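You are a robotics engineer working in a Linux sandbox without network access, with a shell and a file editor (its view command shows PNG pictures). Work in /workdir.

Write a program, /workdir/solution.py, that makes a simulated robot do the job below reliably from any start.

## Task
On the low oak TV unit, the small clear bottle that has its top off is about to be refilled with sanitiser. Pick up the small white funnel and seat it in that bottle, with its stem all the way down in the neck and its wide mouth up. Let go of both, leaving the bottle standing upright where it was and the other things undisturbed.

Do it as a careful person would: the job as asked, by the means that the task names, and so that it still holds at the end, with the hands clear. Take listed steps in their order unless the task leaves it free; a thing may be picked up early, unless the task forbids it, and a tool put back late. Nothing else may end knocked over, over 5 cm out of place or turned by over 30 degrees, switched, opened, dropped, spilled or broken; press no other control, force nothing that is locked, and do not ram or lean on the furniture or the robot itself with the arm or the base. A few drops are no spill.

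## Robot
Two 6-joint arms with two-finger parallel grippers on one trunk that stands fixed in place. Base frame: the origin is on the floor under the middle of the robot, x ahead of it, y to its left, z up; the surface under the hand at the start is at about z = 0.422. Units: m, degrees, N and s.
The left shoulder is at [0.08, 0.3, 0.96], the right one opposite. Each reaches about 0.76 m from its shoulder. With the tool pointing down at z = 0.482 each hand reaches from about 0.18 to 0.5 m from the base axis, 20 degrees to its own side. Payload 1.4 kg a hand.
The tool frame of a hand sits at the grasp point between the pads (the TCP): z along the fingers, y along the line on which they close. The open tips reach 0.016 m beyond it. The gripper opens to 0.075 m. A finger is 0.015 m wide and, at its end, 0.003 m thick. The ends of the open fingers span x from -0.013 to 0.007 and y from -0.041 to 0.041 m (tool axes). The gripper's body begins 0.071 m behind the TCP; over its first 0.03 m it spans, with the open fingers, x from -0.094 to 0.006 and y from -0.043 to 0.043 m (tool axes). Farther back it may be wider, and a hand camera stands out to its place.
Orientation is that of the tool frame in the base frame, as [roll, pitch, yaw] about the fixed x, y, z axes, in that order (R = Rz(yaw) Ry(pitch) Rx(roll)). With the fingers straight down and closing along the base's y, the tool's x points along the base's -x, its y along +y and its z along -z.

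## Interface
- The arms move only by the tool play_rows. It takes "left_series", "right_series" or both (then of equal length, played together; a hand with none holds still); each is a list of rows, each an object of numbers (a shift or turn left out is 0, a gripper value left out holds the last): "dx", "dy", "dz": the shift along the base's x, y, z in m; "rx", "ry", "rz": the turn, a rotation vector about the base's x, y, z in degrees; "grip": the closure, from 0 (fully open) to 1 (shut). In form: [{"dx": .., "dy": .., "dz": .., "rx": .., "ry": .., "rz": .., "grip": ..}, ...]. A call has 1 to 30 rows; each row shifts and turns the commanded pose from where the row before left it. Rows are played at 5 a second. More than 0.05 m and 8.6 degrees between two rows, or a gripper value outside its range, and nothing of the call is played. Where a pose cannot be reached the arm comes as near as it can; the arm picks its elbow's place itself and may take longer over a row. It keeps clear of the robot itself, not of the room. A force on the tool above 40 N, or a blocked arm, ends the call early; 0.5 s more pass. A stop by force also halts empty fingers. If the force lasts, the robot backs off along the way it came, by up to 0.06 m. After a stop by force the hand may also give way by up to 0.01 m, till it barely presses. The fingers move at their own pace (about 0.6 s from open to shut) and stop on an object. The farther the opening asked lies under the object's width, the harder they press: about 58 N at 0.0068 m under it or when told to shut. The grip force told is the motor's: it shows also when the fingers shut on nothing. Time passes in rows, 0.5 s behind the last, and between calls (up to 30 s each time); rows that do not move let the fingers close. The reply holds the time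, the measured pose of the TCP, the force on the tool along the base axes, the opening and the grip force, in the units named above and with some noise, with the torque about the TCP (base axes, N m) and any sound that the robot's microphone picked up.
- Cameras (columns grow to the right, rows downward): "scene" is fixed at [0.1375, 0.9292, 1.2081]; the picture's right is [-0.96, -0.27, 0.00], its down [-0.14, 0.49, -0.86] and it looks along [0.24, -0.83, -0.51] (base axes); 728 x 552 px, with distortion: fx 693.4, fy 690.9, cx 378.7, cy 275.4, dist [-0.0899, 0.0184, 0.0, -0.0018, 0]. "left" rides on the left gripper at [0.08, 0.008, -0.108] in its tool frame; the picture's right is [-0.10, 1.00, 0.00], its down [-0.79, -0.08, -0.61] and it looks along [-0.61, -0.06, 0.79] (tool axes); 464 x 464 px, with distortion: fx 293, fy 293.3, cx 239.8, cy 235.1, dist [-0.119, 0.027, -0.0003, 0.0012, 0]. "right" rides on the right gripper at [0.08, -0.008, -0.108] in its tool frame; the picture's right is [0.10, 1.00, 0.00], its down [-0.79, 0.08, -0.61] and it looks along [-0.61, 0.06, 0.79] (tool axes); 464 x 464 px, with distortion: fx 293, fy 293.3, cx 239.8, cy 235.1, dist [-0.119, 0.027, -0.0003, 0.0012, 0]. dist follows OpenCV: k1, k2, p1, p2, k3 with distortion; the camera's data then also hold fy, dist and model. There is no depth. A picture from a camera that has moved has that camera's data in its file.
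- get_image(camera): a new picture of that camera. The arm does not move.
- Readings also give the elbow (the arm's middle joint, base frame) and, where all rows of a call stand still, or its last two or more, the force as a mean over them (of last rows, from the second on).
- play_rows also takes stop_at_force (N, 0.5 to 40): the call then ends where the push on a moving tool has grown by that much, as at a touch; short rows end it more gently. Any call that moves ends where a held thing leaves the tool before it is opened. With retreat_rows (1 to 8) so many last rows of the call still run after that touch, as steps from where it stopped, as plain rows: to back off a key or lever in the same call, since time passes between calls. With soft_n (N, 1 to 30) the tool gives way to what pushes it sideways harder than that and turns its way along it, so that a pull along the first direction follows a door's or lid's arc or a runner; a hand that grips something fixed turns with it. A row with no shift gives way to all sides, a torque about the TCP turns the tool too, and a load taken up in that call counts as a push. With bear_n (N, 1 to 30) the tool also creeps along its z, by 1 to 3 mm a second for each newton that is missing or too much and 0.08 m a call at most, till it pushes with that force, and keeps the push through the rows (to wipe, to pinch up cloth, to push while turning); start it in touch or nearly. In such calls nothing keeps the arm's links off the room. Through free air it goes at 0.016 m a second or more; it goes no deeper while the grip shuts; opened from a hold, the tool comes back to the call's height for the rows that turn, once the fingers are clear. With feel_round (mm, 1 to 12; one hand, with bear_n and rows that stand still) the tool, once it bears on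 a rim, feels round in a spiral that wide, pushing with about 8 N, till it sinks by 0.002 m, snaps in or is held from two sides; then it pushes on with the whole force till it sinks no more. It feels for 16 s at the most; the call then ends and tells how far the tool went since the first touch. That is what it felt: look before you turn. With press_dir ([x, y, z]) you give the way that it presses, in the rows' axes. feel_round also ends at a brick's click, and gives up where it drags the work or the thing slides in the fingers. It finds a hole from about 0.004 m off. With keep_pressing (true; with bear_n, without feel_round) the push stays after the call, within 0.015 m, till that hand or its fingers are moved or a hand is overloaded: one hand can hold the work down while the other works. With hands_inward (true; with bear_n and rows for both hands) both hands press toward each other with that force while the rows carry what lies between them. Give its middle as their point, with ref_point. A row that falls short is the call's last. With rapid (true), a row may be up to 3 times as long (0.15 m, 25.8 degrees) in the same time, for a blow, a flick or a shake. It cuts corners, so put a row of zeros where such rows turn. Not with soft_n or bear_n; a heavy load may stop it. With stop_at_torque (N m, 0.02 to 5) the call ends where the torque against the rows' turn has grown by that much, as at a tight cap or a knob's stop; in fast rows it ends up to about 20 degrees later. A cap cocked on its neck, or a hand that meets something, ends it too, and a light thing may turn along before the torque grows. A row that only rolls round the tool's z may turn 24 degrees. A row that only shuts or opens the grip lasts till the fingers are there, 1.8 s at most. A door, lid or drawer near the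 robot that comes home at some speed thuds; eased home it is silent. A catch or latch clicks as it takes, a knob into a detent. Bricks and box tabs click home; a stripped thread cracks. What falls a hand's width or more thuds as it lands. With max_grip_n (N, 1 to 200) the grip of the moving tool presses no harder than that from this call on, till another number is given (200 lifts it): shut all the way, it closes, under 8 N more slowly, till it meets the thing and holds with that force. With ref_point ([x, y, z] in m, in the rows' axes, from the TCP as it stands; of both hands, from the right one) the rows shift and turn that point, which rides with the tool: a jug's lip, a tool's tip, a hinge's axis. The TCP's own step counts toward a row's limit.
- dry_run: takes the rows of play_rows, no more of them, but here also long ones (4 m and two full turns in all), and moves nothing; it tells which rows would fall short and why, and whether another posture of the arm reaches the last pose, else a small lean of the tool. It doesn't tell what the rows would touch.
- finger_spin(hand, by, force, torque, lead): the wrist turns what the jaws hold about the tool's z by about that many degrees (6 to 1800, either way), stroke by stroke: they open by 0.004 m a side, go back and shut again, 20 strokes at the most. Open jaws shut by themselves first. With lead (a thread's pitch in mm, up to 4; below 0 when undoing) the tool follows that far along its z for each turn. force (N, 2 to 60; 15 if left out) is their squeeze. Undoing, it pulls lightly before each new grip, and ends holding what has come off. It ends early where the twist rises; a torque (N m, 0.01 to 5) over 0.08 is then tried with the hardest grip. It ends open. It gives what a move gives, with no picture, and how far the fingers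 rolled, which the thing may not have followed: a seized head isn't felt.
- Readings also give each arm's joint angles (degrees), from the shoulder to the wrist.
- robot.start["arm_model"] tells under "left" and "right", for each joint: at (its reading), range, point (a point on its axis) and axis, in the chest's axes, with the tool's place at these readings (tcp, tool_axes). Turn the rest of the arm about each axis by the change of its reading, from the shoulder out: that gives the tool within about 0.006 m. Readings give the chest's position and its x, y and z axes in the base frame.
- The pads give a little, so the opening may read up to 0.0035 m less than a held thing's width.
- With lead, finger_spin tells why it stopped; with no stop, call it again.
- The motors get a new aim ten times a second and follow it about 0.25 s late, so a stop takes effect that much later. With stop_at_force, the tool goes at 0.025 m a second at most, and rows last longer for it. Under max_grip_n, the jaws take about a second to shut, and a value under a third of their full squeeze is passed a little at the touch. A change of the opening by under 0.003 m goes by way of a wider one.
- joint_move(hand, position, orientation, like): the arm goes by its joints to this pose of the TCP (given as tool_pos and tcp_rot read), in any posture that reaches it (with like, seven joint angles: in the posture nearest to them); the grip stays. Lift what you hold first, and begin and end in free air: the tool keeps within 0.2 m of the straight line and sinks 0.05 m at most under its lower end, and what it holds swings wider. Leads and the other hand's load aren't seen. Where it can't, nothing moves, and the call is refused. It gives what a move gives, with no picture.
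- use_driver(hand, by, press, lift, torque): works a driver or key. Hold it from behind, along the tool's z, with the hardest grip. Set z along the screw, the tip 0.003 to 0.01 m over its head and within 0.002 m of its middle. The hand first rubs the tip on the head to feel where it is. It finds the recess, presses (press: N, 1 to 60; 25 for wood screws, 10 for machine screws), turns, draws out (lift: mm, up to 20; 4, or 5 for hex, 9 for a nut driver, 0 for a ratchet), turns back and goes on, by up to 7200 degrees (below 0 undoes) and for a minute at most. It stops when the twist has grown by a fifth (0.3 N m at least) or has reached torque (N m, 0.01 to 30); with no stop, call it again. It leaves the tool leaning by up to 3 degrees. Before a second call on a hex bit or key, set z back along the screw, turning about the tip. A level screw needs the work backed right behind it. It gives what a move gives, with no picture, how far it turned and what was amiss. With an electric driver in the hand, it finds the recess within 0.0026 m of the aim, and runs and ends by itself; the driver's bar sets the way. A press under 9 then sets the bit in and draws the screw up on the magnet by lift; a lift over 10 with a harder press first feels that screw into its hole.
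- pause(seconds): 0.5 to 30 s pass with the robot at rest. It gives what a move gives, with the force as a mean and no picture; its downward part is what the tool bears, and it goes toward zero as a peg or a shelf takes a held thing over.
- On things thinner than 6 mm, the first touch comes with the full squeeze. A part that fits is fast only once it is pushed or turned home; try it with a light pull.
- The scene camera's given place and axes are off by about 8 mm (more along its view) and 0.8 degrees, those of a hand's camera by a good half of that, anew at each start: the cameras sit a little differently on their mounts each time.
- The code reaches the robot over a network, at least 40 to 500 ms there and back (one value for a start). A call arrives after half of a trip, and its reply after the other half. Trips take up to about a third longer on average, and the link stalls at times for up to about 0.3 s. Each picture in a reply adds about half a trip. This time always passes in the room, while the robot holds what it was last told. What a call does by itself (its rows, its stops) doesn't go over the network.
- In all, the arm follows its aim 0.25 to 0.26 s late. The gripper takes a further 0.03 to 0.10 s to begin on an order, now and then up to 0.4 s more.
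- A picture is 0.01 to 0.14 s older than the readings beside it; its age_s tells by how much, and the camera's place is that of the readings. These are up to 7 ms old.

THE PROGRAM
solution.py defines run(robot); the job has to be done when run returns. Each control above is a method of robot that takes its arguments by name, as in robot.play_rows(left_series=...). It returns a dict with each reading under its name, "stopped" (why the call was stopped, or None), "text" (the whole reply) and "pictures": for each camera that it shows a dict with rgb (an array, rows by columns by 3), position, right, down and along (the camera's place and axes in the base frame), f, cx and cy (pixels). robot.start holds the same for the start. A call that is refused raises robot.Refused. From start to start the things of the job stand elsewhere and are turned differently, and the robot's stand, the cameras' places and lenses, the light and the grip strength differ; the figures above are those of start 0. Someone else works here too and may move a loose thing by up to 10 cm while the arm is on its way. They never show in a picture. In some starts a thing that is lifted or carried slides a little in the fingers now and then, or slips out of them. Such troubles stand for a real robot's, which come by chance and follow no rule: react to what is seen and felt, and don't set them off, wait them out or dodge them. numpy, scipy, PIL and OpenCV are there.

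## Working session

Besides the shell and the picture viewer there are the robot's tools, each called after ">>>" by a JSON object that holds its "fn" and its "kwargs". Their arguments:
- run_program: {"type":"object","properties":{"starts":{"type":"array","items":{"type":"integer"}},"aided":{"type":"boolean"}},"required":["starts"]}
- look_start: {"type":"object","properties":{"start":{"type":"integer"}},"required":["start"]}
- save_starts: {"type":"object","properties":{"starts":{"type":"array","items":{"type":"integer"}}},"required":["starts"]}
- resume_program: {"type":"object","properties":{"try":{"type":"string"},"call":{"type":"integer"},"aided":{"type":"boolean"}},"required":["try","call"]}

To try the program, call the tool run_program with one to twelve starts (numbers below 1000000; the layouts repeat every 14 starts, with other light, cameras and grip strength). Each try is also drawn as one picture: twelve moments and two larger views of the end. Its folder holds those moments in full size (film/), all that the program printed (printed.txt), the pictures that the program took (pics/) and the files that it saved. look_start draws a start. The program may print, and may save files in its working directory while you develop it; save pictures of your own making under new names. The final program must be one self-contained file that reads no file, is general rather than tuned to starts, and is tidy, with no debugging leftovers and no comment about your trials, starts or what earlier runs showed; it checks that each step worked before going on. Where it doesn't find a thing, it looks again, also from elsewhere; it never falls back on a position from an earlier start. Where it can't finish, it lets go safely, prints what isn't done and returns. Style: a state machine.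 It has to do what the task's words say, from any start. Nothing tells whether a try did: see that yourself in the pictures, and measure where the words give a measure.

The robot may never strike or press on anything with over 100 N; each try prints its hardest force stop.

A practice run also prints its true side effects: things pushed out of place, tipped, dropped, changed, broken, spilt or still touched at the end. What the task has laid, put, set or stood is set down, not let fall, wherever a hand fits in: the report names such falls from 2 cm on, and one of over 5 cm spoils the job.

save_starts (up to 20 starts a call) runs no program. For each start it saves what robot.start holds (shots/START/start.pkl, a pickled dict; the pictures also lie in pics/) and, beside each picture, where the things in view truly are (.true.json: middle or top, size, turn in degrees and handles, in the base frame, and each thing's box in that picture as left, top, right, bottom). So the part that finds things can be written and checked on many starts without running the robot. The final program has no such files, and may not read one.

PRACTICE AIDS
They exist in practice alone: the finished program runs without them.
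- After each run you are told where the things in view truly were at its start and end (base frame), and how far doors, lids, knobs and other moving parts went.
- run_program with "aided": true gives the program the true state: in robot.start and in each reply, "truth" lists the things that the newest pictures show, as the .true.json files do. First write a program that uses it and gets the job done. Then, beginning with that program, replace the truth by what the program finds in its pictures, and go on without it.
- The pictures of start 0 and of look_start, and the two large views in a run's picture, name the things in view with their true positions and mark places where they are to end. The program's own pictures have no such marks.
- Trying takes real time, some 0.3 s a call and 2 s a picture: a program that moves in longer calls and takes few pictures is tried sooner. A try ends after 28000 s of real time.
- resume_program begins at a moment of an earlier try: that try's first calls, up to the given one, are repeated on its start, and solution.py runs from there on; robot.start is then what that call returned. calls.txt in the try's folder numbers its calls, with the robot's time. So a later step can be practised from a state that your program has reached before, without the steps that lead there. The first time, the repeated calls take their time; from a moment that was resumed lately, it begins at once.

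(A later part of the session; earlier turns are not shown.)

```bash
cd /workdir; ls; ls dev src; wc -l src/*; cat src/d_arm.py
```

```text
__pycache__
cache
data
dev
pics
runs
shots
solution.py
src
start0
dev:
build.py
calib.py
common.py
core.py
ed.py
exp1.py
exp2.py
exp3.py
exp4.py
exp5.py
hook.py
keep.sh
kin.py
mont.py
moves.sh
old
plot.py
replay.py
sum.sh
t_cov.py
t_cov2.py
t_cov3.py
t_exp2.py
t_exp5.py
t_follow.py
t_held.py
t_hold.py
t_lying.py
t_lying2.py
t_map.py
t_opts.py
t_plan.py
t_plan2.py
t_room.py
t_scale.py
t_seq.py
t_small.py
t_tilt.py
t_tilt2.py
t_torque.py
util.py
v_room.py
vis.py

src:
a_head.py
b_vision.py
c_scan.py
d_arm.py
e_room.py
f_plan.py
g_job.py
   79 src/a_head.py
  231 src/b_vision.py
   88 src/c_scan.py
  292 src/d_arm.py
  106 src/e_room.py
  145 src/f_plan.py
  467 src/g_job.py
 1408 total


# ---------------------------------------------------------------- the arms

CLOSING_FORCE, HOLDING_FORCE = 6, 12
ROW_TIME = 0.2
CREEP_LAG = 0.5
BEND_PER_METRE = 3.5  # radians; keeps a stretched arm from whipping its elbow

# One finger in the tool frame, in mm, with y counted outward from its pad.
FINGER_EDGES = (
    [(-4.2, 0, 15), (-9.7, 0, 9), (-16.9, 0, 0), (-23, 0, -9), (-29.2, 0, -19), (-35.2, 0, -28)],
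    [(7, 4.5, 13), (7, 6, 5), (7, 7.5, -5), (7, 10.7, -15), (7, 15, -25), (7, 19.1, -35)],
)
FINGER_HULL = np.array([(7, 0, 16), (-5, 0, 16), (7, 4, 15), (7, 0, -62), (7, 28, -62), (-55, 0, -62)]) / 1000
FINGER_FRAME = np.vstack([FINGER_HULL[:3] * 1000] + [along_lines(chain, 4)[0] for chain in (
    [(7, 0, -62), (7, 0, 16), (-5, 0, 16), (-35, 0, -28), (-60, 0, -50), (-94, 0, -60), (-94, 20, -60),
     (-40, 35, -62), (7, 35, -62), (7, 17, -30), (7, 4, 15)],
    [(-40, 35, -62), (-20, 12, -20)])]) / 1000
# Balls (x, y, z, radius) round the gripper's body, its shaft, and the camera on its stalk.
HAND_BALLS = np.array(
    [(x, y, -86, 17) for x in (-8, -43, -80) for y in (-30, 0, 30)]
    + [(-43, 0, z, 31) for z in (-120, -150, -180)]
    + [(x, 0, -126, 9) for x in (0, 20, 40, 60)] + [(86, 0, -116, 24)]) / 1000


def both_fingers(points, gap):
    moved = points + np.multiply.outer(gap, [[0, 0.5, 0]])
    return np.stack([moved, moved * [1, -1, 1]], -3)


class Stopped(Exception):
    """A move was refused or ended early by the robot."""


class Arm:
    """One arm: its kinematics, and moves that allow for the friction in its joints.

    Joint angles here are: bearing, upper arm from the vertical, elbow's bend, wrist's bend,
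    wrist's side bend and roll. Tool axes are the true ones, which differ from those read by `skew`.
    """

    LAG = np.radians([0.17, 0.8, 0.33, 0.45, 0.3, 0.35])  # a joint stops this far short of its aim
    MOST_LEAD = np.radians([0.5, 2.0, 1.5, 1.5, 1.0, 1.0])  # and is never aimed farther ahead than this
    NIMBLENESS = np.array([0.0, 0.0, 0.15, 1.0, 1.0, 0.0])  # how much each is used for the smallest moves

    def __init__(self, robot, name):
        self.robot, self.name = robot, name
        model = robot.start["arm_model"][name]
        moving = [0, 1, 3, 4, 5, 6]
        chest = np.array(robot.start["chest position"])
        points, tcp = np.array(model["point"])[moving] + chest, np.array(model["tcp"]) + chest
        tool = Rotation.from_matrix(np.array(model["tool_axes"]).T).as_matrix()
        wrist = points[5] + tool[:, 2] * ((points[4] - points[5]) @ tool[:, 2])
        self.base = at_height(points[0], points[1, 2])
        self.links = length(np.diff([self.base, *points[1:4], wrist], axis=0))
        self.wrist = (wrist - tcp) @ tool
        self.skew = np.eye(3)
        at = self.solve(tcp, tool)[0]
        signs = np.sign(dot(self.chain(at)[3], np.array(model["axis"])[moving]))
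        spans = np.radians(np.array(model["range"]) - np.array(model["at"])[:, None])[moving]
        self.limits = np.sort(at[:, None] + signs[:, None] * spans).T
        self.mount = None  # how far the camera sits from its given place, in the tool frame
        self.finger_views = []
        self.gripping_gap = 0.0
        self.read(robot.start)
        self.aim, self.aim_known = self.joints, False
        view = View(robot.start["pictures"][name])
        self.camera_pos, self.camera_axes = (view.pos - self.pos) @ self.read_rot, self.read_rot.T @ view.axes

    def read(self, reply):
        self.pos = np.array(reply[self.name + "_tool_pos"], float)
        self.read_rot = Rotation.from_euler("xyz", reply[self.name + "_tcp_rot"], degrees=True).as_matrix()
        self.gap = reply[self.name + "_finger_gap"]
        self.motors = list(reply[self.name + "_joint angles"])

    @property
    def rot(self):
        return self.read_rot @ self.skew

    @property
    def joints(self):
        return self.solve(self.pos, self.rot)[0]

    def to_tool(self, pose):
        return Pose((pose.pos - self.pos) @ self.rot, pose.axis @ self.rot)

    def from_tool(self, pose):
        return Pose(self.pos + self.rot @ pose.pos, self.rot @ pose.axis)

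    def solve(self, pos, rot):
        """Joint angles for tool poses, and the reach that is left at each."""
        rot = rot @ self.skew.T
        wrist = pos + rot @ self.wrist - self.base
        around = np.arctan2(wrist[..., 1], wrist[..., 0])
        ahead, side = bearing(around), bearing(around + np.pi / 2)
        z = rot[..., 2]
        pitch = np.arctan2(dot(z, ahead), z[..., 2]) % (2 * np.pi)
        side_bend = np.arcsin(np.clip(dot(z, side), -1, 1))
        level_y = unit(side - z * dot(z, side)[..., None])
        roll = np.arctan2(dot(np.cross(level_y, rot[..., 1]), z), dot(level_y, rot[..., 1]))
        offset, upper, fore, last = self.links
        out = dot(wrist, ahead) - offset - last * np.sin(pitch)
        rise = wrist[..., 2] - last * np.cos(pitch)
        span = np.hypot(out, rise)
        elbow = np.arccos(np.clip((span ** 2 - upper ** 2 - fore ** 2) / (2 * upper * fore), -1, 1))
        shoulder = np.arctan2(out, rise) - np.arctan2(fore * np.sin(elbow), upper + fore * np.cos(elbow))
        joints = np.stack([around, shoulder, elbow, pitch - shoulder - elbow, side_bend, roll], -1)
        return joints, upper + fore - span

    def chain(self, joints):
        """Tool position and axes as they would be read, then the joints' places and axes."""
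        around, shoulder, elbow, bend, side_bend, roll = np.moveaxis(joints, -1, 0)[..., None]
        ahead, side = bearing(around[..., 0]), bearing(around[..., 0] + np.pi / 2)
        places = [self.base + 0 * ahead]
        for link, pitch in zip(self.links, (np.pi / 2, shoulder, shoulder + elbow, shoulder + elbow + bend)):
            way = ahead * np.sin(pitch) + UP * np.cos(pitch)
            places.append(places[-1] + link * way)
        z = way * np.cos(side_bend) + side * np.sin(side_bend)
        level_y = side * np.cos(side_bend) - way * np.sin(side_bend)
        y = level_y * np.cos(roll) + np.cross(z, level_y) * np.sin(roll)
        rot = np.stack([np.cross(y, z), y, z], -1)
        axes = [UP + 0 * ahead, side, side, side, np.cross(way, side), z]
        return places[-1] - rot @ self.wrist, rot, np.stack(places + places[-1:], -2), np.stack(axes, -2)

    def can_take(self, joints, spare, with_reserve=False):
        least, margin = (0.004, np.radians(4.5)) if with_reserve else (-0.002, np.radians(1.3))
        toward_chest = joints[..., 1] / 2 - joints[..., 0] * np.sign(self.base[1])
        in_range = np.all((joints > self.limits[0] + margin) & (joints < self.limits[1] - margin), -1)
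        return (spare > least) & in_range & (toward_chest < np.radians(104) - margin)

    def levers(self, joints, point):
        """How a point in the tool frame moves for each radian of each joint, and how the tool turns."""
        pos, rot, places, axes = self.chain(joints)
        return np.cross(axes, pos + rot @ self.skew @ point - places), axes

    def balls(self, joints, gap, held=None):
        """Centres and radii of balls that cover the fingers, the hand, a held funnel and the forearm."""
        pos, rot, places, axes = self.chain(joints)
        fingers = both_fingers(FINGER_FRAME, gap + np.zeros(len(pos))).reshape(len(pos), -1, 3)
        solid = np.vstack([HAND_BALLS] + ([np.r_[held.pos - 0.018 * held.axis, 0.03]] if held else []))
        hand = [pos[:, None] + part @ np.swapaxes(rot @ self.skew, 1, 2) for part in (fingers, solid[:, :3])]
        elbow, bend, wrist = (places[:, k] for k in (2, 3, 4))
        motor = wrist - 0.058 * axes[:, 4]
        links = [motor, (motor + bend) / 2] + [bend + (elbow - bend) * share for share in (0, 0.2, 0.4, 0.6)]
        radii = np.r_[np.zeros(fingers.shape[1]), solid[:, 3], np.full(len(links), 0.045)]
        return np.concatenate(hand + [np.stack(links, 1)], 1), radii

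    def line(self, pos, rot, start=None):
        """Joint angles along a straight move, and whether the arm can make it."""
        start_pos, start_rot = start or (self.pos, self.rot)
        shares = np.linspace(0, 1, 9)[:, None]
        rots = turn(shares * Rotation.from_matrix(rot @ start_rot.T).as_rotvec()) @ start_rot
        joints, spare = self.solve(start_pos + shares * (pos - start_pos), rots)
        return joints, self.can_take(joints, spare)[1:].all()

    def play(self, rows, **options):
        for first in range(0, len(rows), 30):
            try:
                reply = self.robot.play_rows(**{self.name + "_series": rows[first:first + 30]}, **options)
            except self.robot.Refused as refusal:
                self.aim, self.aim_known = self.joints, False
                raise Stopped(str(refusal)) from refusal
            self.read(reply)
            if reply["stopped"] or "out of reach" in reply["text"]:
                self.aim, self.aim_known = self.joints, False
                raise Stopped(reply["stopped"] or "out of reach")

    def settle_aim(self):
        """Command the pose that the hand has, in free air; only then is it known exactly what the motors aim at."""
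        joints, angles = self.joints, Rotation.from_matrix(self.read_rot).as_euler("xyz", degrees=True)
        try:
            self.read(self.robot.joint_move(hand=self.name, position=self.pos.tolist(),
                                            orientation=angles.tolist(), like=self.motors))
        except self.robot.Refused:
            return
        self.aim, self.aim_known = joints, True

    def follow(self, path, speed, creeping=False):
        """Move along a path of joint angles, aiming each joint ahead by what it will lag.

        When creeping, less lag is assumed, but a joint that has stuck is aimed on from its last aim.
        """
        path = np.vstack([self.joints, path])
        pos, rot = self.chain(path)[:2]
        turned = Rotation.from_matrix(rot[1:] @ np.swapaxes(rot[:-1], -1, -2)).magnitude()
        bent = np.abs(np.diff(path[:, 1:4], axis=0)).max(axis=1)
        spans = [length(np.diff(pos, axis=0)) / speed, turned / np.radians(25), bent / (BEND_PER_METRE * speed)]
        times = np.r_[0, np.cumsum(np.max(spans, axis=0))]
        moments = np.linspace(0, times[-1], 2 + int(times[-1] / ROW_TIME))
        steps = np.column_stack([np.interp(moments, times, angles) for angles in path.T])
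        aims, lead = [self.aim], self.aim - self.joints
        kept, lag = (np.clip(lead, -self.MOST_LEAD, self.MOST_LEAD), self.LAG * CREEP_LAG) if creeping else (0, self.LAG)
        for before, after in zip(steps, steps[1:]):
            lead = np.clip(lead + 6 * (after - before), np.minimum(kept, -lag), np.maximum(kept, lag))
            aims.append(after + lead)
        pos, rot = self.chain(np.array(aims))[:2]
        turns = Rotation.from_matrix(rot[1:] @ np.swapaxes(rot[:-1], -1, -2)).as_rotvec(degrees=True)
        rows = [dict(zip(("dx", "dy", "dz", "rx", "ry", "rz"), row))
                for row in np.hstack([np.diff(pos, axis=0), turns]).tolist()]
        self.aim = aims[-1]
        self.play(rows + [{"dx": 0.0}] * 2)
        trace("follow", move=self.chain(path[-1])[0] - self.chain(path[0])[0], miss=self.pos - self.chain(path[-1])[0], jm=np.degrees(self.joints - path[-1]) / 1000, lag=np.degrees(self.aim - self.joints) / 1000)

    def move(self, pos, rot, speed=0.04):
        path, possible = self.line(pos, rot)
        if possible:
            self.follow(path, speed)
        return possible

    def shift(self, by, point=np.zeros(3), speed=0.04):
        """Move a point of the tool frame straight. Near full stretch the tool tilts a little to spare the elbow."""
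        path = [self.joints]
        for _ in range(12):
            levers, axes = self.levers(path[-1], point)
            shares = np.linalg.solve(np.eye(6) + 10 * axes @ axes.T, levers)
            path.append(path[-1] + shares @ np.linalg.solve(levers.T @ shares, by / 12))
        possible = self.can_take(path[-1], 0)
        if possible:
            self.follow(path, speed)
        return possible

    def creep(self, point, by, ways, drop=0.0):
        """Move such a point slightly along two ways, and lower it along its arc round the shoulder."""
        levers = self.levers(self.joints, point)[0]
        shares = self.NIMBLENESS[:, None] * (levers @ ways)
        change = shares @ np.linalg.solve(ways.T @ levers.T @ shares + 4e-4 * np.eye(2), by @ ways)
        change[1] = -drop / levers[1, 2]
        self.follow(self.joints + change, 0.03, creeping=True)

    def trim(self, point, target, ways, tolerance):
        """Creep till such a point is at the target, along two ways."""
        for _ in range(6):
            miss = target - self.pos - self.rot @ point
            if length(miss @ ways) < tolerance:
                break
            self.creep(point, 0.8 * miss, ways)

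    def set_fingers(self, gap):
        self.play([{"grip": 1 - gap / OPEN_GAP}] + [{"dx": 0.0}] * 3, max_grip_n=CLOSING_FORCE)

    def shut(self):
        self.set_fingers(0.0)
        self.play([{"dx": 0.0}] * 3)
        self.play([{"grip": 1.0}] + [{"dx": 0.0}] * 3, max_grip_n=HOLDING_FORCE)
        self.gripping_gap = self.gap

    def holds_something(self):
        self.play([{"dx": 0.0}] * 5)
        return self.gap > max(0.0015, 0.6 * self.gripping_gap)

    def look(self):
        """A picture from this hand, with the camera put where it truly is and the hand blanked."""
        view = View(self.robot.get_image(camera=self.name)["pictures"][self.name])
        self.read_rot = view.axes @ self.camera_axes.T
        self.pos = view.pos - self.read_rot @ self.camera_pos
        view.pos, view.axes = self.camera_pos, self.camera_axes
        if self.gap > 0.06 and len(self.finger_views) < 4:
            self.finger_views.append(finger_scores(view, self.gap))
            scores = np.sum(self.finger_views, axis=0)
            self.mount = MOUNT_SHIFTS[scores > scores.max() - 0.01 * len(self.finger_views)].mean(axis=0)
        view.pos = view.pos + self.mount
        for finger in both_fingers(FINGER_HULL, self.gap):
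            view.blank(finger)
        view.blank(lattice([0.007, -0.06], [-0.075, 0.075], [-0.062, -0.1]))
        view.pos, view.axes = self.pos + self.rot @ view.pos, self.rot @ view.axes
        return view

    def level(self, view, seen, true=UP):
        """Correct the tool's axes and the view by a seen direction whose true one is known."""
        fix = turn(turn_onto(seen, true)) if degrees_between(seen, true) < 10 else np.eye(3)
        self.skew = self.read_rot.T @ fix @ self.rot
        view.pos, view.axes = self.pos + fix @ (view.pos - self.pos), fix @ view.axes
        return lambda pose: Pose(self.pos + fix @ (pose.pos - self.pos), fix @ pose.axis)


MOUNT_SHIFTS = lattice(np.arange(-10, 10.1, 1), np.arange(-8, 8.1, 0.5), np.arange(-13, 13.1, 1)) / 1000


def finger_scores(view, gap):
    """How well the fingers' edges fit a picture, given in the tool frame, for each shift of the camera."""
    brightness = view.rgb.mean(axis=2)
    scores = 0
    for edge, outward in zip(FINGER_EDGES, (-1, 1)):
        for points, side in zip(both_fingers(along_lines(edge, 2)[0] / 1000, gap), (1, -1)):
            pixels = view.project(points - MOUNT_SHIFTS[:, None])
            across = unit(view.project(points + [0, 0.001 * side * outward, 0]) - view.project(points))
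            inner, outer = sample(view.rgb, pixels - across), sample(view.rgb, pixels + across)
            dark = (sample(brightness, pixels - 4 * across) < 90) & (sample(view.wood, pixels - 4 * across) < 0.5)
            contrast = length(outer - inner)
            scores += (dark * contrast / (contrast + 25)).mean(axis=1) / 4
    return scores - 0.01 * dot(MOUNT_SHIFTS, MOUNT_SHIFTS) / 0.006 ** 2
```

```bash
cd /workdir; cat src/g_job.py
```

```text
# ---------------------------------------------------------------- the job

# Where each hand looks over the table from, as (x, y, z, heading, tilt); it waits at the first.
LOOKOUTS = {
    "left": [(0.31, 0.33, 0.80, -35, 0), (0.42, 0.10, 0.78, -20, 5), (0.33, 0.02, 0.78, 0, -8)],
    "right": [(0.28, -0.30, 0.80, 40, 0), (0.36, -0.10, 0.78, 25, 0), (0.46, -0.02, 0.78, 20, 10)],
}
SURE, PLAIN = 0.55, 0.8  # shares of a fit's edges that the picture must show, and that leave no doubt
FULL_DEPTH = FUNNEL_HEIGHT - SEAT  # of a seated funnel's tip in the neck
HOVER, ENTRY = 0.009, 0.005  # how far over the neck the stem's tip begins its swing, and how far inside it ends it
AIM_OFF = (0.0005, 0.0005, -0.001, 0.002)  # tried in turn, in the direction of the swing
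MOST_STATES = 90


def lookout(arm, number):
    *pos, heading, tilt = LOOKOUTS[arm.name][number]
    return np.array(pos), Rotation.from_euler("yz", [180 - tilt, heading], degrees=True).as_matrix()


def track(view, shape, expected, rivals=(), hidden_by=None):
    """A thing's pose, about where it is expected or else at a rival guess, and the share of edges that agree."""
    steps = np.arange(-0.009, 0.0091, 0.001)
    shifts = lattice(steps, steps, [0.0]) @ frame_along(unit(expected.pos - view.pos)).T

    def fits_from(guess):
        scores = match(view, shape, guess, shifts, on_wood=False, hidden_by=hidden_by)
        return [fit(view, shape, Pose(guess.pos + shift, guess.axis), 0.008, 5.0, hidden_by, reaches)
                for shift in (0 * UP, shifts[scores.argmax()]) for reaches in (WIDE_SEARCH, NARROW_SEARCH)]

    fits = fits_from(expected)
    if max(agree for _, agree in fits) < PLAIN:
        fits += [(pose, agree - 0.06) for guess in rivals for pose, agree in fits_from(guess)]
    pose, agree = max(fits, key=lambda f: f[1])
    trace("track", view=view, shape=shape, pose=pose, agree=agree, expected=expected)
    return pose, agree


def track_funnel(view, expected, pivot=None):
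    """The funnel's pose, if it is about where it is expected or has swung round the pivot; else None."""
    steps = np.radians([-42, -28, -14, 0, 14, 28, 42])
    swings = turn(lattice(steps, steps, [0.0]) @ frame_along(expected.axis).T)
    rivals = [] if pivot is None else [Pose(pivot + s @ (expected.pos - pivot), s @ expected.axis) for s in swings]
    pose, agree = track(view, FUNNEL, expected, rivals)
    return pose if agree > SURE else None


def track_bottle(view, top, hidden_by):
    """The pose of the upright bottle with its top about there, or None. Its clear neck is easily misjudged."""
    rivals = [Pose(top + UP * rise, UP) for rise in (-0.012, -0.006, 0.006, 0.012)]
    pose, agree = track(view, BOTTLE, Pose(top, UP), rivals, hidden_by)
    return pose if agree > SURE else None


def search(view, shape, expected, span, hidden_by=None):
    """Fits of a thing on the table within the span of where it is expected, the best first."""
    area = (expected.pos[:2] - span, expected.pos[:2] + span)
    fits = []
    for yaw in [0] if abs(expected.axis[2]) > 0.9 else [-0.25, 0, 0.25]:
        for rise in (-0.012, 0, 0.012):
            stance = Pose(UP * (expected.pos[2] + rise), turn(UP * yaw) @ expected.axis)
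            guesses = scan(view, shape, [stance], area, least=0.1, on_wood=False)[:2]
            fits += [fit(view, shape, guess, hidden_by=hidden_by) for _, guess in guesses]
    fits.sort(key=lambda f: -f[1])
    trace("find_near", view=view, shape=shape, pose=fits and fits[0][0], agree=fits[0][1] if fits else 0, expected=expected)
    return fits


def find_funnel(view, expected):
    return next((pose for pose, agree in search(view, FUNNEL, expected, 0.05) if agree > SURE), None)


def find_bottle(view, expected, hidden_by):
    for pose, _ in search(view, BOTTLE, Pose(expected.pos, UP), 0.045, hidden_by)[:3]:
        bottle = track_bottle(view, pose.pos, hidden_by)
        if bottle and (cap_pinkness(view, bottle) or 0) < PINK:
            return bottle
    return None


def level_by_bottles(arm, view):
    """Square a hand's axes and its view by the small bottles in the picture."""
    guesses = [pose for _, pose in scan(view, BOTTLE, [BOTTLE_STANDING])[:3]]
    fits = [fit(view, BOTTLE, guess, reaches=(3, 2, 1.5, 1.5)) for guess in guesses]
    axes = [pose.axis for pose, agree in fits if agree > 0.5 and degrees_between(pose.axis, UP) < 9]
    arm.level(view, unit(sum(axes, 0.5 * UP)))


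def settled(funnel):
    """The funnel in the nearest of the ways in which it can rest on the table."""
    x, y, z = funnel.axis
    stance = STANDING if z > 0.8 else UPSIDE_DOWN if z < -0.5 else lying(np.arctan2(y, x))
    return Pose(funnel.pos * LEVEL + stance.pos, stance.axis)


def is_seated(funnel, bottle):
    offset = funnel.pos - bottle.pos
    beside = length(offset - funnel.axis * (offset @ funnel.axis))
    return offset @ bottle.axis < SEAT + 0.006 and beside < 0.008 and degrees_between(funnel.axis, bottle.axis) < 15


class Job:
    """The state machine. Each state is a method that gives the next state."""

    def __init__(self, robot):
        self.robot = robot
        self.arms = [Arm(robot, "left"), Arm(robot, "right")]
        self.arm = self.arms[0]  # the one at work
        self.room = None
        self.leg = None
        self.funnel = None  # its pose as the working hand saw it before gripping it
        self.held = None  # its pose in the tool frame while it is gripped
        self.gripped_at = None  # the tool's pose when it gripped
        self.doubted = None  # where the funnel was mapped when the hand last found it elsewhere
        self.dead_ends = 0  # times in a row that no plan was found
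        self.mouth = None  # where the bottle's mouth was before the stem touched it
        self.missed_entries = 0
        self.range_error = 0.0  # how much too far off the camera takes the neck to be, compared with the stem
        self.outcome = "Not done: the funnel is not seated in the bottle."

    def run(self):
        state = self.survey
        for count in range(MOST_STATES + 3):
            trace("state", name=state.__name__, job=self)
            try:
                state = state() if count < MOST_STATES else self.give_up()
            except Stopped:
                trace("stopped", why=_tb.format_exc()[-200:])
                state = self.recover
            if state is None:
                break
        print(self.outcome)

    # ------------------------------------------------------------ moves

    def travel(self, arm, pos, rot):
        """Go up, across and down, as low as the things on the table allow."""
        if length(pos - arm.pos) < 0.05 and Rotation.from_matrix(rot @ arm.rot.T).magnitude() < 0.3 and arm.move(pos, rot):
            return
        options = []
        for height in (0.61, 0.66, 0.72, 0.78):
            start, end = (at_height(p, max(p[2], height)) for p in (arm.pos, pos))
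            rise, can_rise = arm.line(start, arm.rot)
            sink, can_sink = arm.line(pos, rot, (end, rot))
            across = np.linspace(rise[-1], sink[0], 20)
            gap = self.room.clearance(*arm.balls(across, OPEN_GAP, self.held)).min() if self.room else height - 0.78
            options.append((can_rise and can_sink, min(gap, 0.035) - 0.04 * height, np.vstack([rise, across, sink])))
        arm.follow(max(options, key=lambda option: option[:2])[2], 0.08 if self.held else 0.12)

    def stand_off(self, pos, rot):
        self.travel(self.arm, pos + STAND_OFF * way_out(rot), rot)

    def park(self, arm):
        self.travel(arm, *lookout(arm, 0))

    def bring(self, hold, target, offset):
        """Move straight till the hold is at the target plus the offset, unless that takes a large turn."""
        arm = self.arm
        fix = turn_onto(arm.rot @ hold.axis, target.axis)
        rot = turn(fix) @ arm.rot
        return length(fix) < np.radians(12) and arm.move(target.pos + offset - rot @ hold.pos, rot)

    def back_off(self):
        arm = self.arm
        arm.move(arm.pos + (0.035 * UP if self.held else -0.022 * arm.rot @ FINGER_LINE))
        arm.move(arm.pos + 0.06 * way_out(arm.rot))

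    def let_go(self):
        self.held = None
        self.arm.set_fingers(self.leg.grip.opening if self.leg else OPEN_GAP)
        self.back_off()
        self.arm.set_fingers(OPEN_GAP)

    # ------------------------------------------------------------ sights

    def see_held(self, view):
        """Measure anew how the funnel sits in the fingers."""
        funnel = track_funnel(view, self.arm.from_tool(self.held), pivot=self.arm.pos)
        if funnel:
            self.held = self.arm.to_tool(funnel)
        return funnel

    def see_neck(self):
        """Measure funnel and bottle in one picture; tells whether both were found."""
        view = self.arm.look()
        funnel = self.see_held(view)
        bottle = funnel and track_bottle(view, self.room.bottle.pos, funnel)
        self.room.bottle = bottle or self.room.bottle
        trace("neck", depth=round(self.depth() * 1000, 1), miss=self.stem() - self.neck())
        return bool(bottle)

    def note_funnel(self, view, funnel):
        """Keep the funnel's pose, and square the hand's axes by the way it rests on the table."""
        if on_table(funnel):
            funnel = self.arm.level(view, funnel.axis, settled(funnel).axis)(funnel)
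        self.funnel, self.room.funnel = funnel, settled(funnel) if on_table(funnel) else funnel

    def sight(self):
        return unit(self.room.bottle.pos - self.arm.pos - self.arm.rot @ self.arm.camera_pos)

    def neck(self):
        """The middle of the bottle's mouth."""
        return self.room.bottle.pos - self.range_error * self.sight()

    def depth(self):
        """How far the held funnel's tip is below the top of the neck."""
        funnel = self.arm.from_tool(self.held)
        return (self.neck() - funnel.pos + FUNNEL_HEIGHT * funnel.axis) @ self.room.bottle.axis

    def tilt(self):
        return degrees_between(self.arm.rot @ self.held.axis, self.room.bottle.axis)

    def stem_is_inside(self):
        return self.depth() > 0.0025 and length((self.stem() - self.neck()) * LEVEL) < 0.006

    def stem(self):
        """The point of the held funnel's stem that is nearest to the top of the neck."""
        funnel = self.arm.from_tool(self.held)
        return funnel.pos - funnel.axis * (FUNNEL_HEIGHT - max(self.depth(), 0))

    # ------------------------------------------------------------ states

    def survey(self):
        """Look over the table from both hands and the fixed camera."""
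        arms = sorted(self.arms, key=lambda arm: arm is not self.arm)
        views = []
        for number in range(2 + min(self.dead_ends, 1)):
            for arm in arms:
                self.travel(arm, *lookout(arm, number))
                views.append(arm.look())
                level_by_bottles(arm, views[-1])
                if number:
                    self.park(arm)
        views.append(View(self.robot.get_image(camera="scene")["pictures"]["scene"]))
        self.room = Room(views)
        trace("room", room=self.room, views=views)
        return self.choose

    def choose(self):
        """Plan the next leg: which hand, which grip, and where to."""
        room = self.room
        missing = [name for name, thing in (("funnel", room.funnel), ("open bottle", room.bottle), ("wall", room.wall))
                   if not thing]
        holding = (self.arm, self.leg.grip._replace(hold=self.held)) if self.held else ()
        leg = None if missing else plan(room, self.arms, *holding)
        trace("plan", leg=leg)
        if not leg:
            why = f"the {missing[0]} was not found" if missing else "no hand can take it there"
            self.outcome = f"Not done: the funnel is not seated in the bottle, as {why}."
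            self.dead_ends += 1
            return self.give_up if self.dead_ends > 3 else self.put_back if self.held else self.survey
        self.leg, self.dead_ends = leg, 0
        if leg.arm is not self.arm:
            self.park(self.arm)
            self.arm = leg.arm
        return self.carry if self.held else self.approach

    def approach(self):
        """Bring the open hand near the funnel and find it from there."""
        arm, room = self.arm, self.room
        mapped = room.funnel
        self.stand_off(*best_pose(room, arm, self.leg.grip, mapped))
        view = arm.look()
        funnel = find_funnel(view, mapped)
        if not funnel:
            return self.survey
        self.note_funnel(view, funnel)
        confirmed = self.doubted is not None and length(mapped.pos - self.doubted) < 0.015
        if length((room.funnel.pos - mapped.pos) * LEVEL) > 0.025 and not confirmed:
            self.doubted = mapped.pos
            return self.survey
        room.shift(room.funnel.pos - mapped.pos)
        return self.reach

    def reach(self):
        """Bring the fingers round the funnel, looking on the way."""
        arm, room = self.arm, self.room
        leg = plan(room, self.arms, arm)
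        trace("plan", leg=leg)
        if not leg:
            return self.choose
        self.leg = leg
        pos, rot = best_pose(room, arm, leg.grip, room.funnel)
        self.stand_off(pos, rot)
        arm.set_fingers(leg.grip.opening)
        for offset in (STAND_OFF * way_out(rot), 0.05 * way_out(rot), -0.022 * rot @ FINGER_LINE, 0 * UP):
            moved = self.bring(leg.grip.hold, self.funnel, offset)
            view = arm.look()
            funnel = moved and track_funnel(view, self.funnel)
            if not funnel:
                self.let_go()
                return self.survey
            self.note_funnel(view, funnel)
        return self.grip

    def grip(self):
        """Centre the fingers on the funnel, close them lightly, lift it and see that it comes along."""
        arm, hold = self.arm, self.leg.grip.hold
        for _ in range(3):
            miss = arm.to_tool(self.funnel).pos - hold.pos
            trace("grip", miss=miss)
            if np.all(np.abs(miss) < [0.0025, 0.001, 0.003]):
                break
            if abs(miss[2]) > 0.003:
                arm.move(arm.pos + arm.rot @ miss, speed=0.02)
            arm.trim(arm.from_tool(hold).pos, self.funnel.pos, arm.rot[:, :2])
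            self.funnel = track_funnel(arm.look(), self.funnel) or self.funnel
        self.held, self.gripped_at = arm.to_tool(self.funnel), (arm.pos, arm.rot)
        arm.shut()
        trace("shut", gap=arm.gap)
        if not arm.holds_something():
            return self.recover
        arm.move(arm.pos + UP * 0.02)
        if not self.see_held(arm.look()) or length(self.held.pos - hold.pos) > 0.014:
            arm.move(self.gripped_at[0])
            self.let_go()
            return self.survey
        return self.carry

    def carry(self):
        """Take the funnel to just before its target, and look at both from there."""
        arm, room = self.arm, self.room
        target = self.leg.target if on_table(self.leg.target) else seated_in(room.bottle)
        goal = best_pose(room, arm, self.leg.grip._replace(hold=self.held), target)
        if goal is None:
            return self.choose
        self.stand_off(*goal)
        view = arm.look()
        funnel = self.see_held(view)
        if not funnel:
            return self.put_back if arm.holds_something() else self.recover
        if on_table(target):
            level_by_bottles(arm, view)
            return self.set_down
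        bottle = find_bottle(view, room.bottle, funnel)
        if not bottle and arm.move(arm.pos - 0.03 * way_out(arm.rot)):
            view = arm.look()
            bottle = find_bottle(view, room.bottle, self.see_held(view) or funnel)
        if not bottle:
            return self.put_back
        bottle = arm.level(view, bottle.axis)(bottle)
        elsewhere = length((bottle.pos - room.bottle.pos) * LEVEL) > 0.025
        room.bottle, self.range_error = bottle, 0.0
        return self.choose if elsewhere else self.align

    def align(self):
        """Hold the funnel upright, a finger's width over the neck."""
        for depth in (-0.03, -0.014, -0.014, -0.014):
            if not (self.bring(self.held, seated_in(self.room.bottle), UP * (FULL_DEPTH - depth)) and self.see_neck()):
                return self.recover
            if depth > -0.02 and self.tilt() < 3:
                break
        return self.centre

    def centre(self):
        """Put the tip of the stem on the arc along which the shoulder will swing it into the neck."""
        arm = self.arm
        for attempt in range(7):
            way = unit(arm.swing(self.stem()))
            across = frame_along(way)[:, :2]
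            aim = self.neck() - unit(way * LEVEL) * AIM_OFF[self.missed_entries % len(AIM_OFF)]
            miss = length((aim - self.stem()) @ across)
            trace("centre", miss=(aim - self.stem()) @ across)
            if miss < 0.0006 + 0.0001 * attempt and 0.002 < -self.depth() < HOVER + 0.006:
                return self.enter
            if miss > 0.003:
                arm.move(arm.pos + aim + way * HOVER / way[2] - self.stem(), speed=0.02)
            if not HOVER - 0.003 < -self.depth() < HOVER + 0.005:
                arm.swing_down(self.stem(), -HOVER - self.depth())
            arm.trim(self.stem(), aim, across, 0.0004)
            if not self.see_neck() or self.tilt() > 7:
                break
        return self.withdraw

    def enter(self):
        """Swing the tip into the neck. If it lands on the rim instead, that tells the neck's true distance."""
        self.mouth = self.neck()
        self.arm.swing_down(self.stem(), ENTRY - self.depth())
        if not self.see_neck():
            return self.withdraw
        if self.stem_is_inside():
            return self.insert
        if self.depth() < 0.0025:
            rim_says = self.range_error + self.depth() / (self.sight() @ self.room.bottle.axis)
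            self.range_error = np.clip(rim_says, -0.006, 0.006)
            trace("range", error=round(self.range_error * 1000, 1))
        return self.withdraw

    def insert(self):
        """Lower the stem down the neck, seeing at each step that it is inside, and let go at the bottom."""
        arm, last = self.arm, FULL_DEPTH - 0.0015
        for depth in (0.013, last, last, last):
            moved = arm.move(arm.pos + (self.mouth - self.stem()) * LEVEL - UP * (depth - self.depth()), speed=0.015)
            if not (moved and self.see_neck() and self.stem_is_inside()):
                break
            if self.depth() > last - 0.002 and length((self.neck() - self.mouth) * LEVEL) < 0.004:
                self.let_go()
                return self.check
            arm.trim(self.stem(), self.mouth, np.eye(3)[:, :2], 0.0018)
        return self.withdraw

    def withdraw(self):
        """Lift the stem clear of the neck, to aim again."""
        self.missed_entries += 1
        self.arm.move(self.arm.pos + UP * max(0.011 + self.depth(), 0.003))
        self.room.bottle = Pose(self.room.bottle.pos - (self.room.bottle.axis - UP) * BOTTLE_HEIGHT, UP)
        if self.missed_entries % 5 == 0 or not self.see_neck():
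            return self.recover
        return self.centre if self.tilt() < 4 else self.align

    def set_down(self):
        """Put the funnel on the table, for a new grip or for the other hand."""
        reading_error = (self.funnel.pos - self.room.funnel.pos)[2]
        for height in (0.03, 0.008):
            offset = UP * (reading_error + height)
            if not (self.bring(self.held, self.leg.target, offset) and self.see_held(self.arm.look())):
                return self.put_back if self.arm.holds_something() else self.recover
        self.bring(self.held, self.leg.target, UP * (reading_error - 0.001))
        self.let_go()
        return self.survey

    def put_back(self):
        """Put the funnel down where it was picked up, to look again with empty hands."""
        pos, rot = self.gripped_at
        self.stand_off(pos, rot)
        for offset in (0.02 * UP, 0 * UP):
            self.arm.move(pos + offset, rot)
        self.let_go()
        return self.survey

    def check(self):
        """See, from up to three places, that the funnel sits deep and upright in the standing bottle."""
        arm, room = self.arm, self.room
        room.funnel = None
        for _ in range(3):
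            view = arm.look()
            bottle = find_bottle(view, room.bottle, seated_in(room.bottle))
            funnel = bottle and track_funnel(view, seated_in(bottle), pivot=bottle.pos)
            trace("check", funnel=funnel, bottle=bottle)
            if funnel and is_seated(funnel, bottle) and degrees_between(bottle.axis, UP) < 8:
                return self.finish
            room.funnel = funnel or room.funnel
            arm.move(arm.pos - 0.01 * way_out(arm.rot))
        return self.choose if room.funnel else self.survey

    def recover(self):
        """Get clear after a stop or a failed step, and go on with or without the funnel."""
        if self.held and self.arm.holds_something():
            self.back_off()
            return self.choose
        at_neck = self.held and length(self.stem() - self.room.bottle.pos) < 0.03
        self.let_go()
        return self.check if at_neck else self.survey

    def finish(self):
        self.outcome = "Done: the funnel is seated in the bottle."
        self.park(self.arm)

    def give_up(self):
        if self.held:
            self.put_back()
        self.park(self.arm)


def run(robot):
    Job(robot).run()
```

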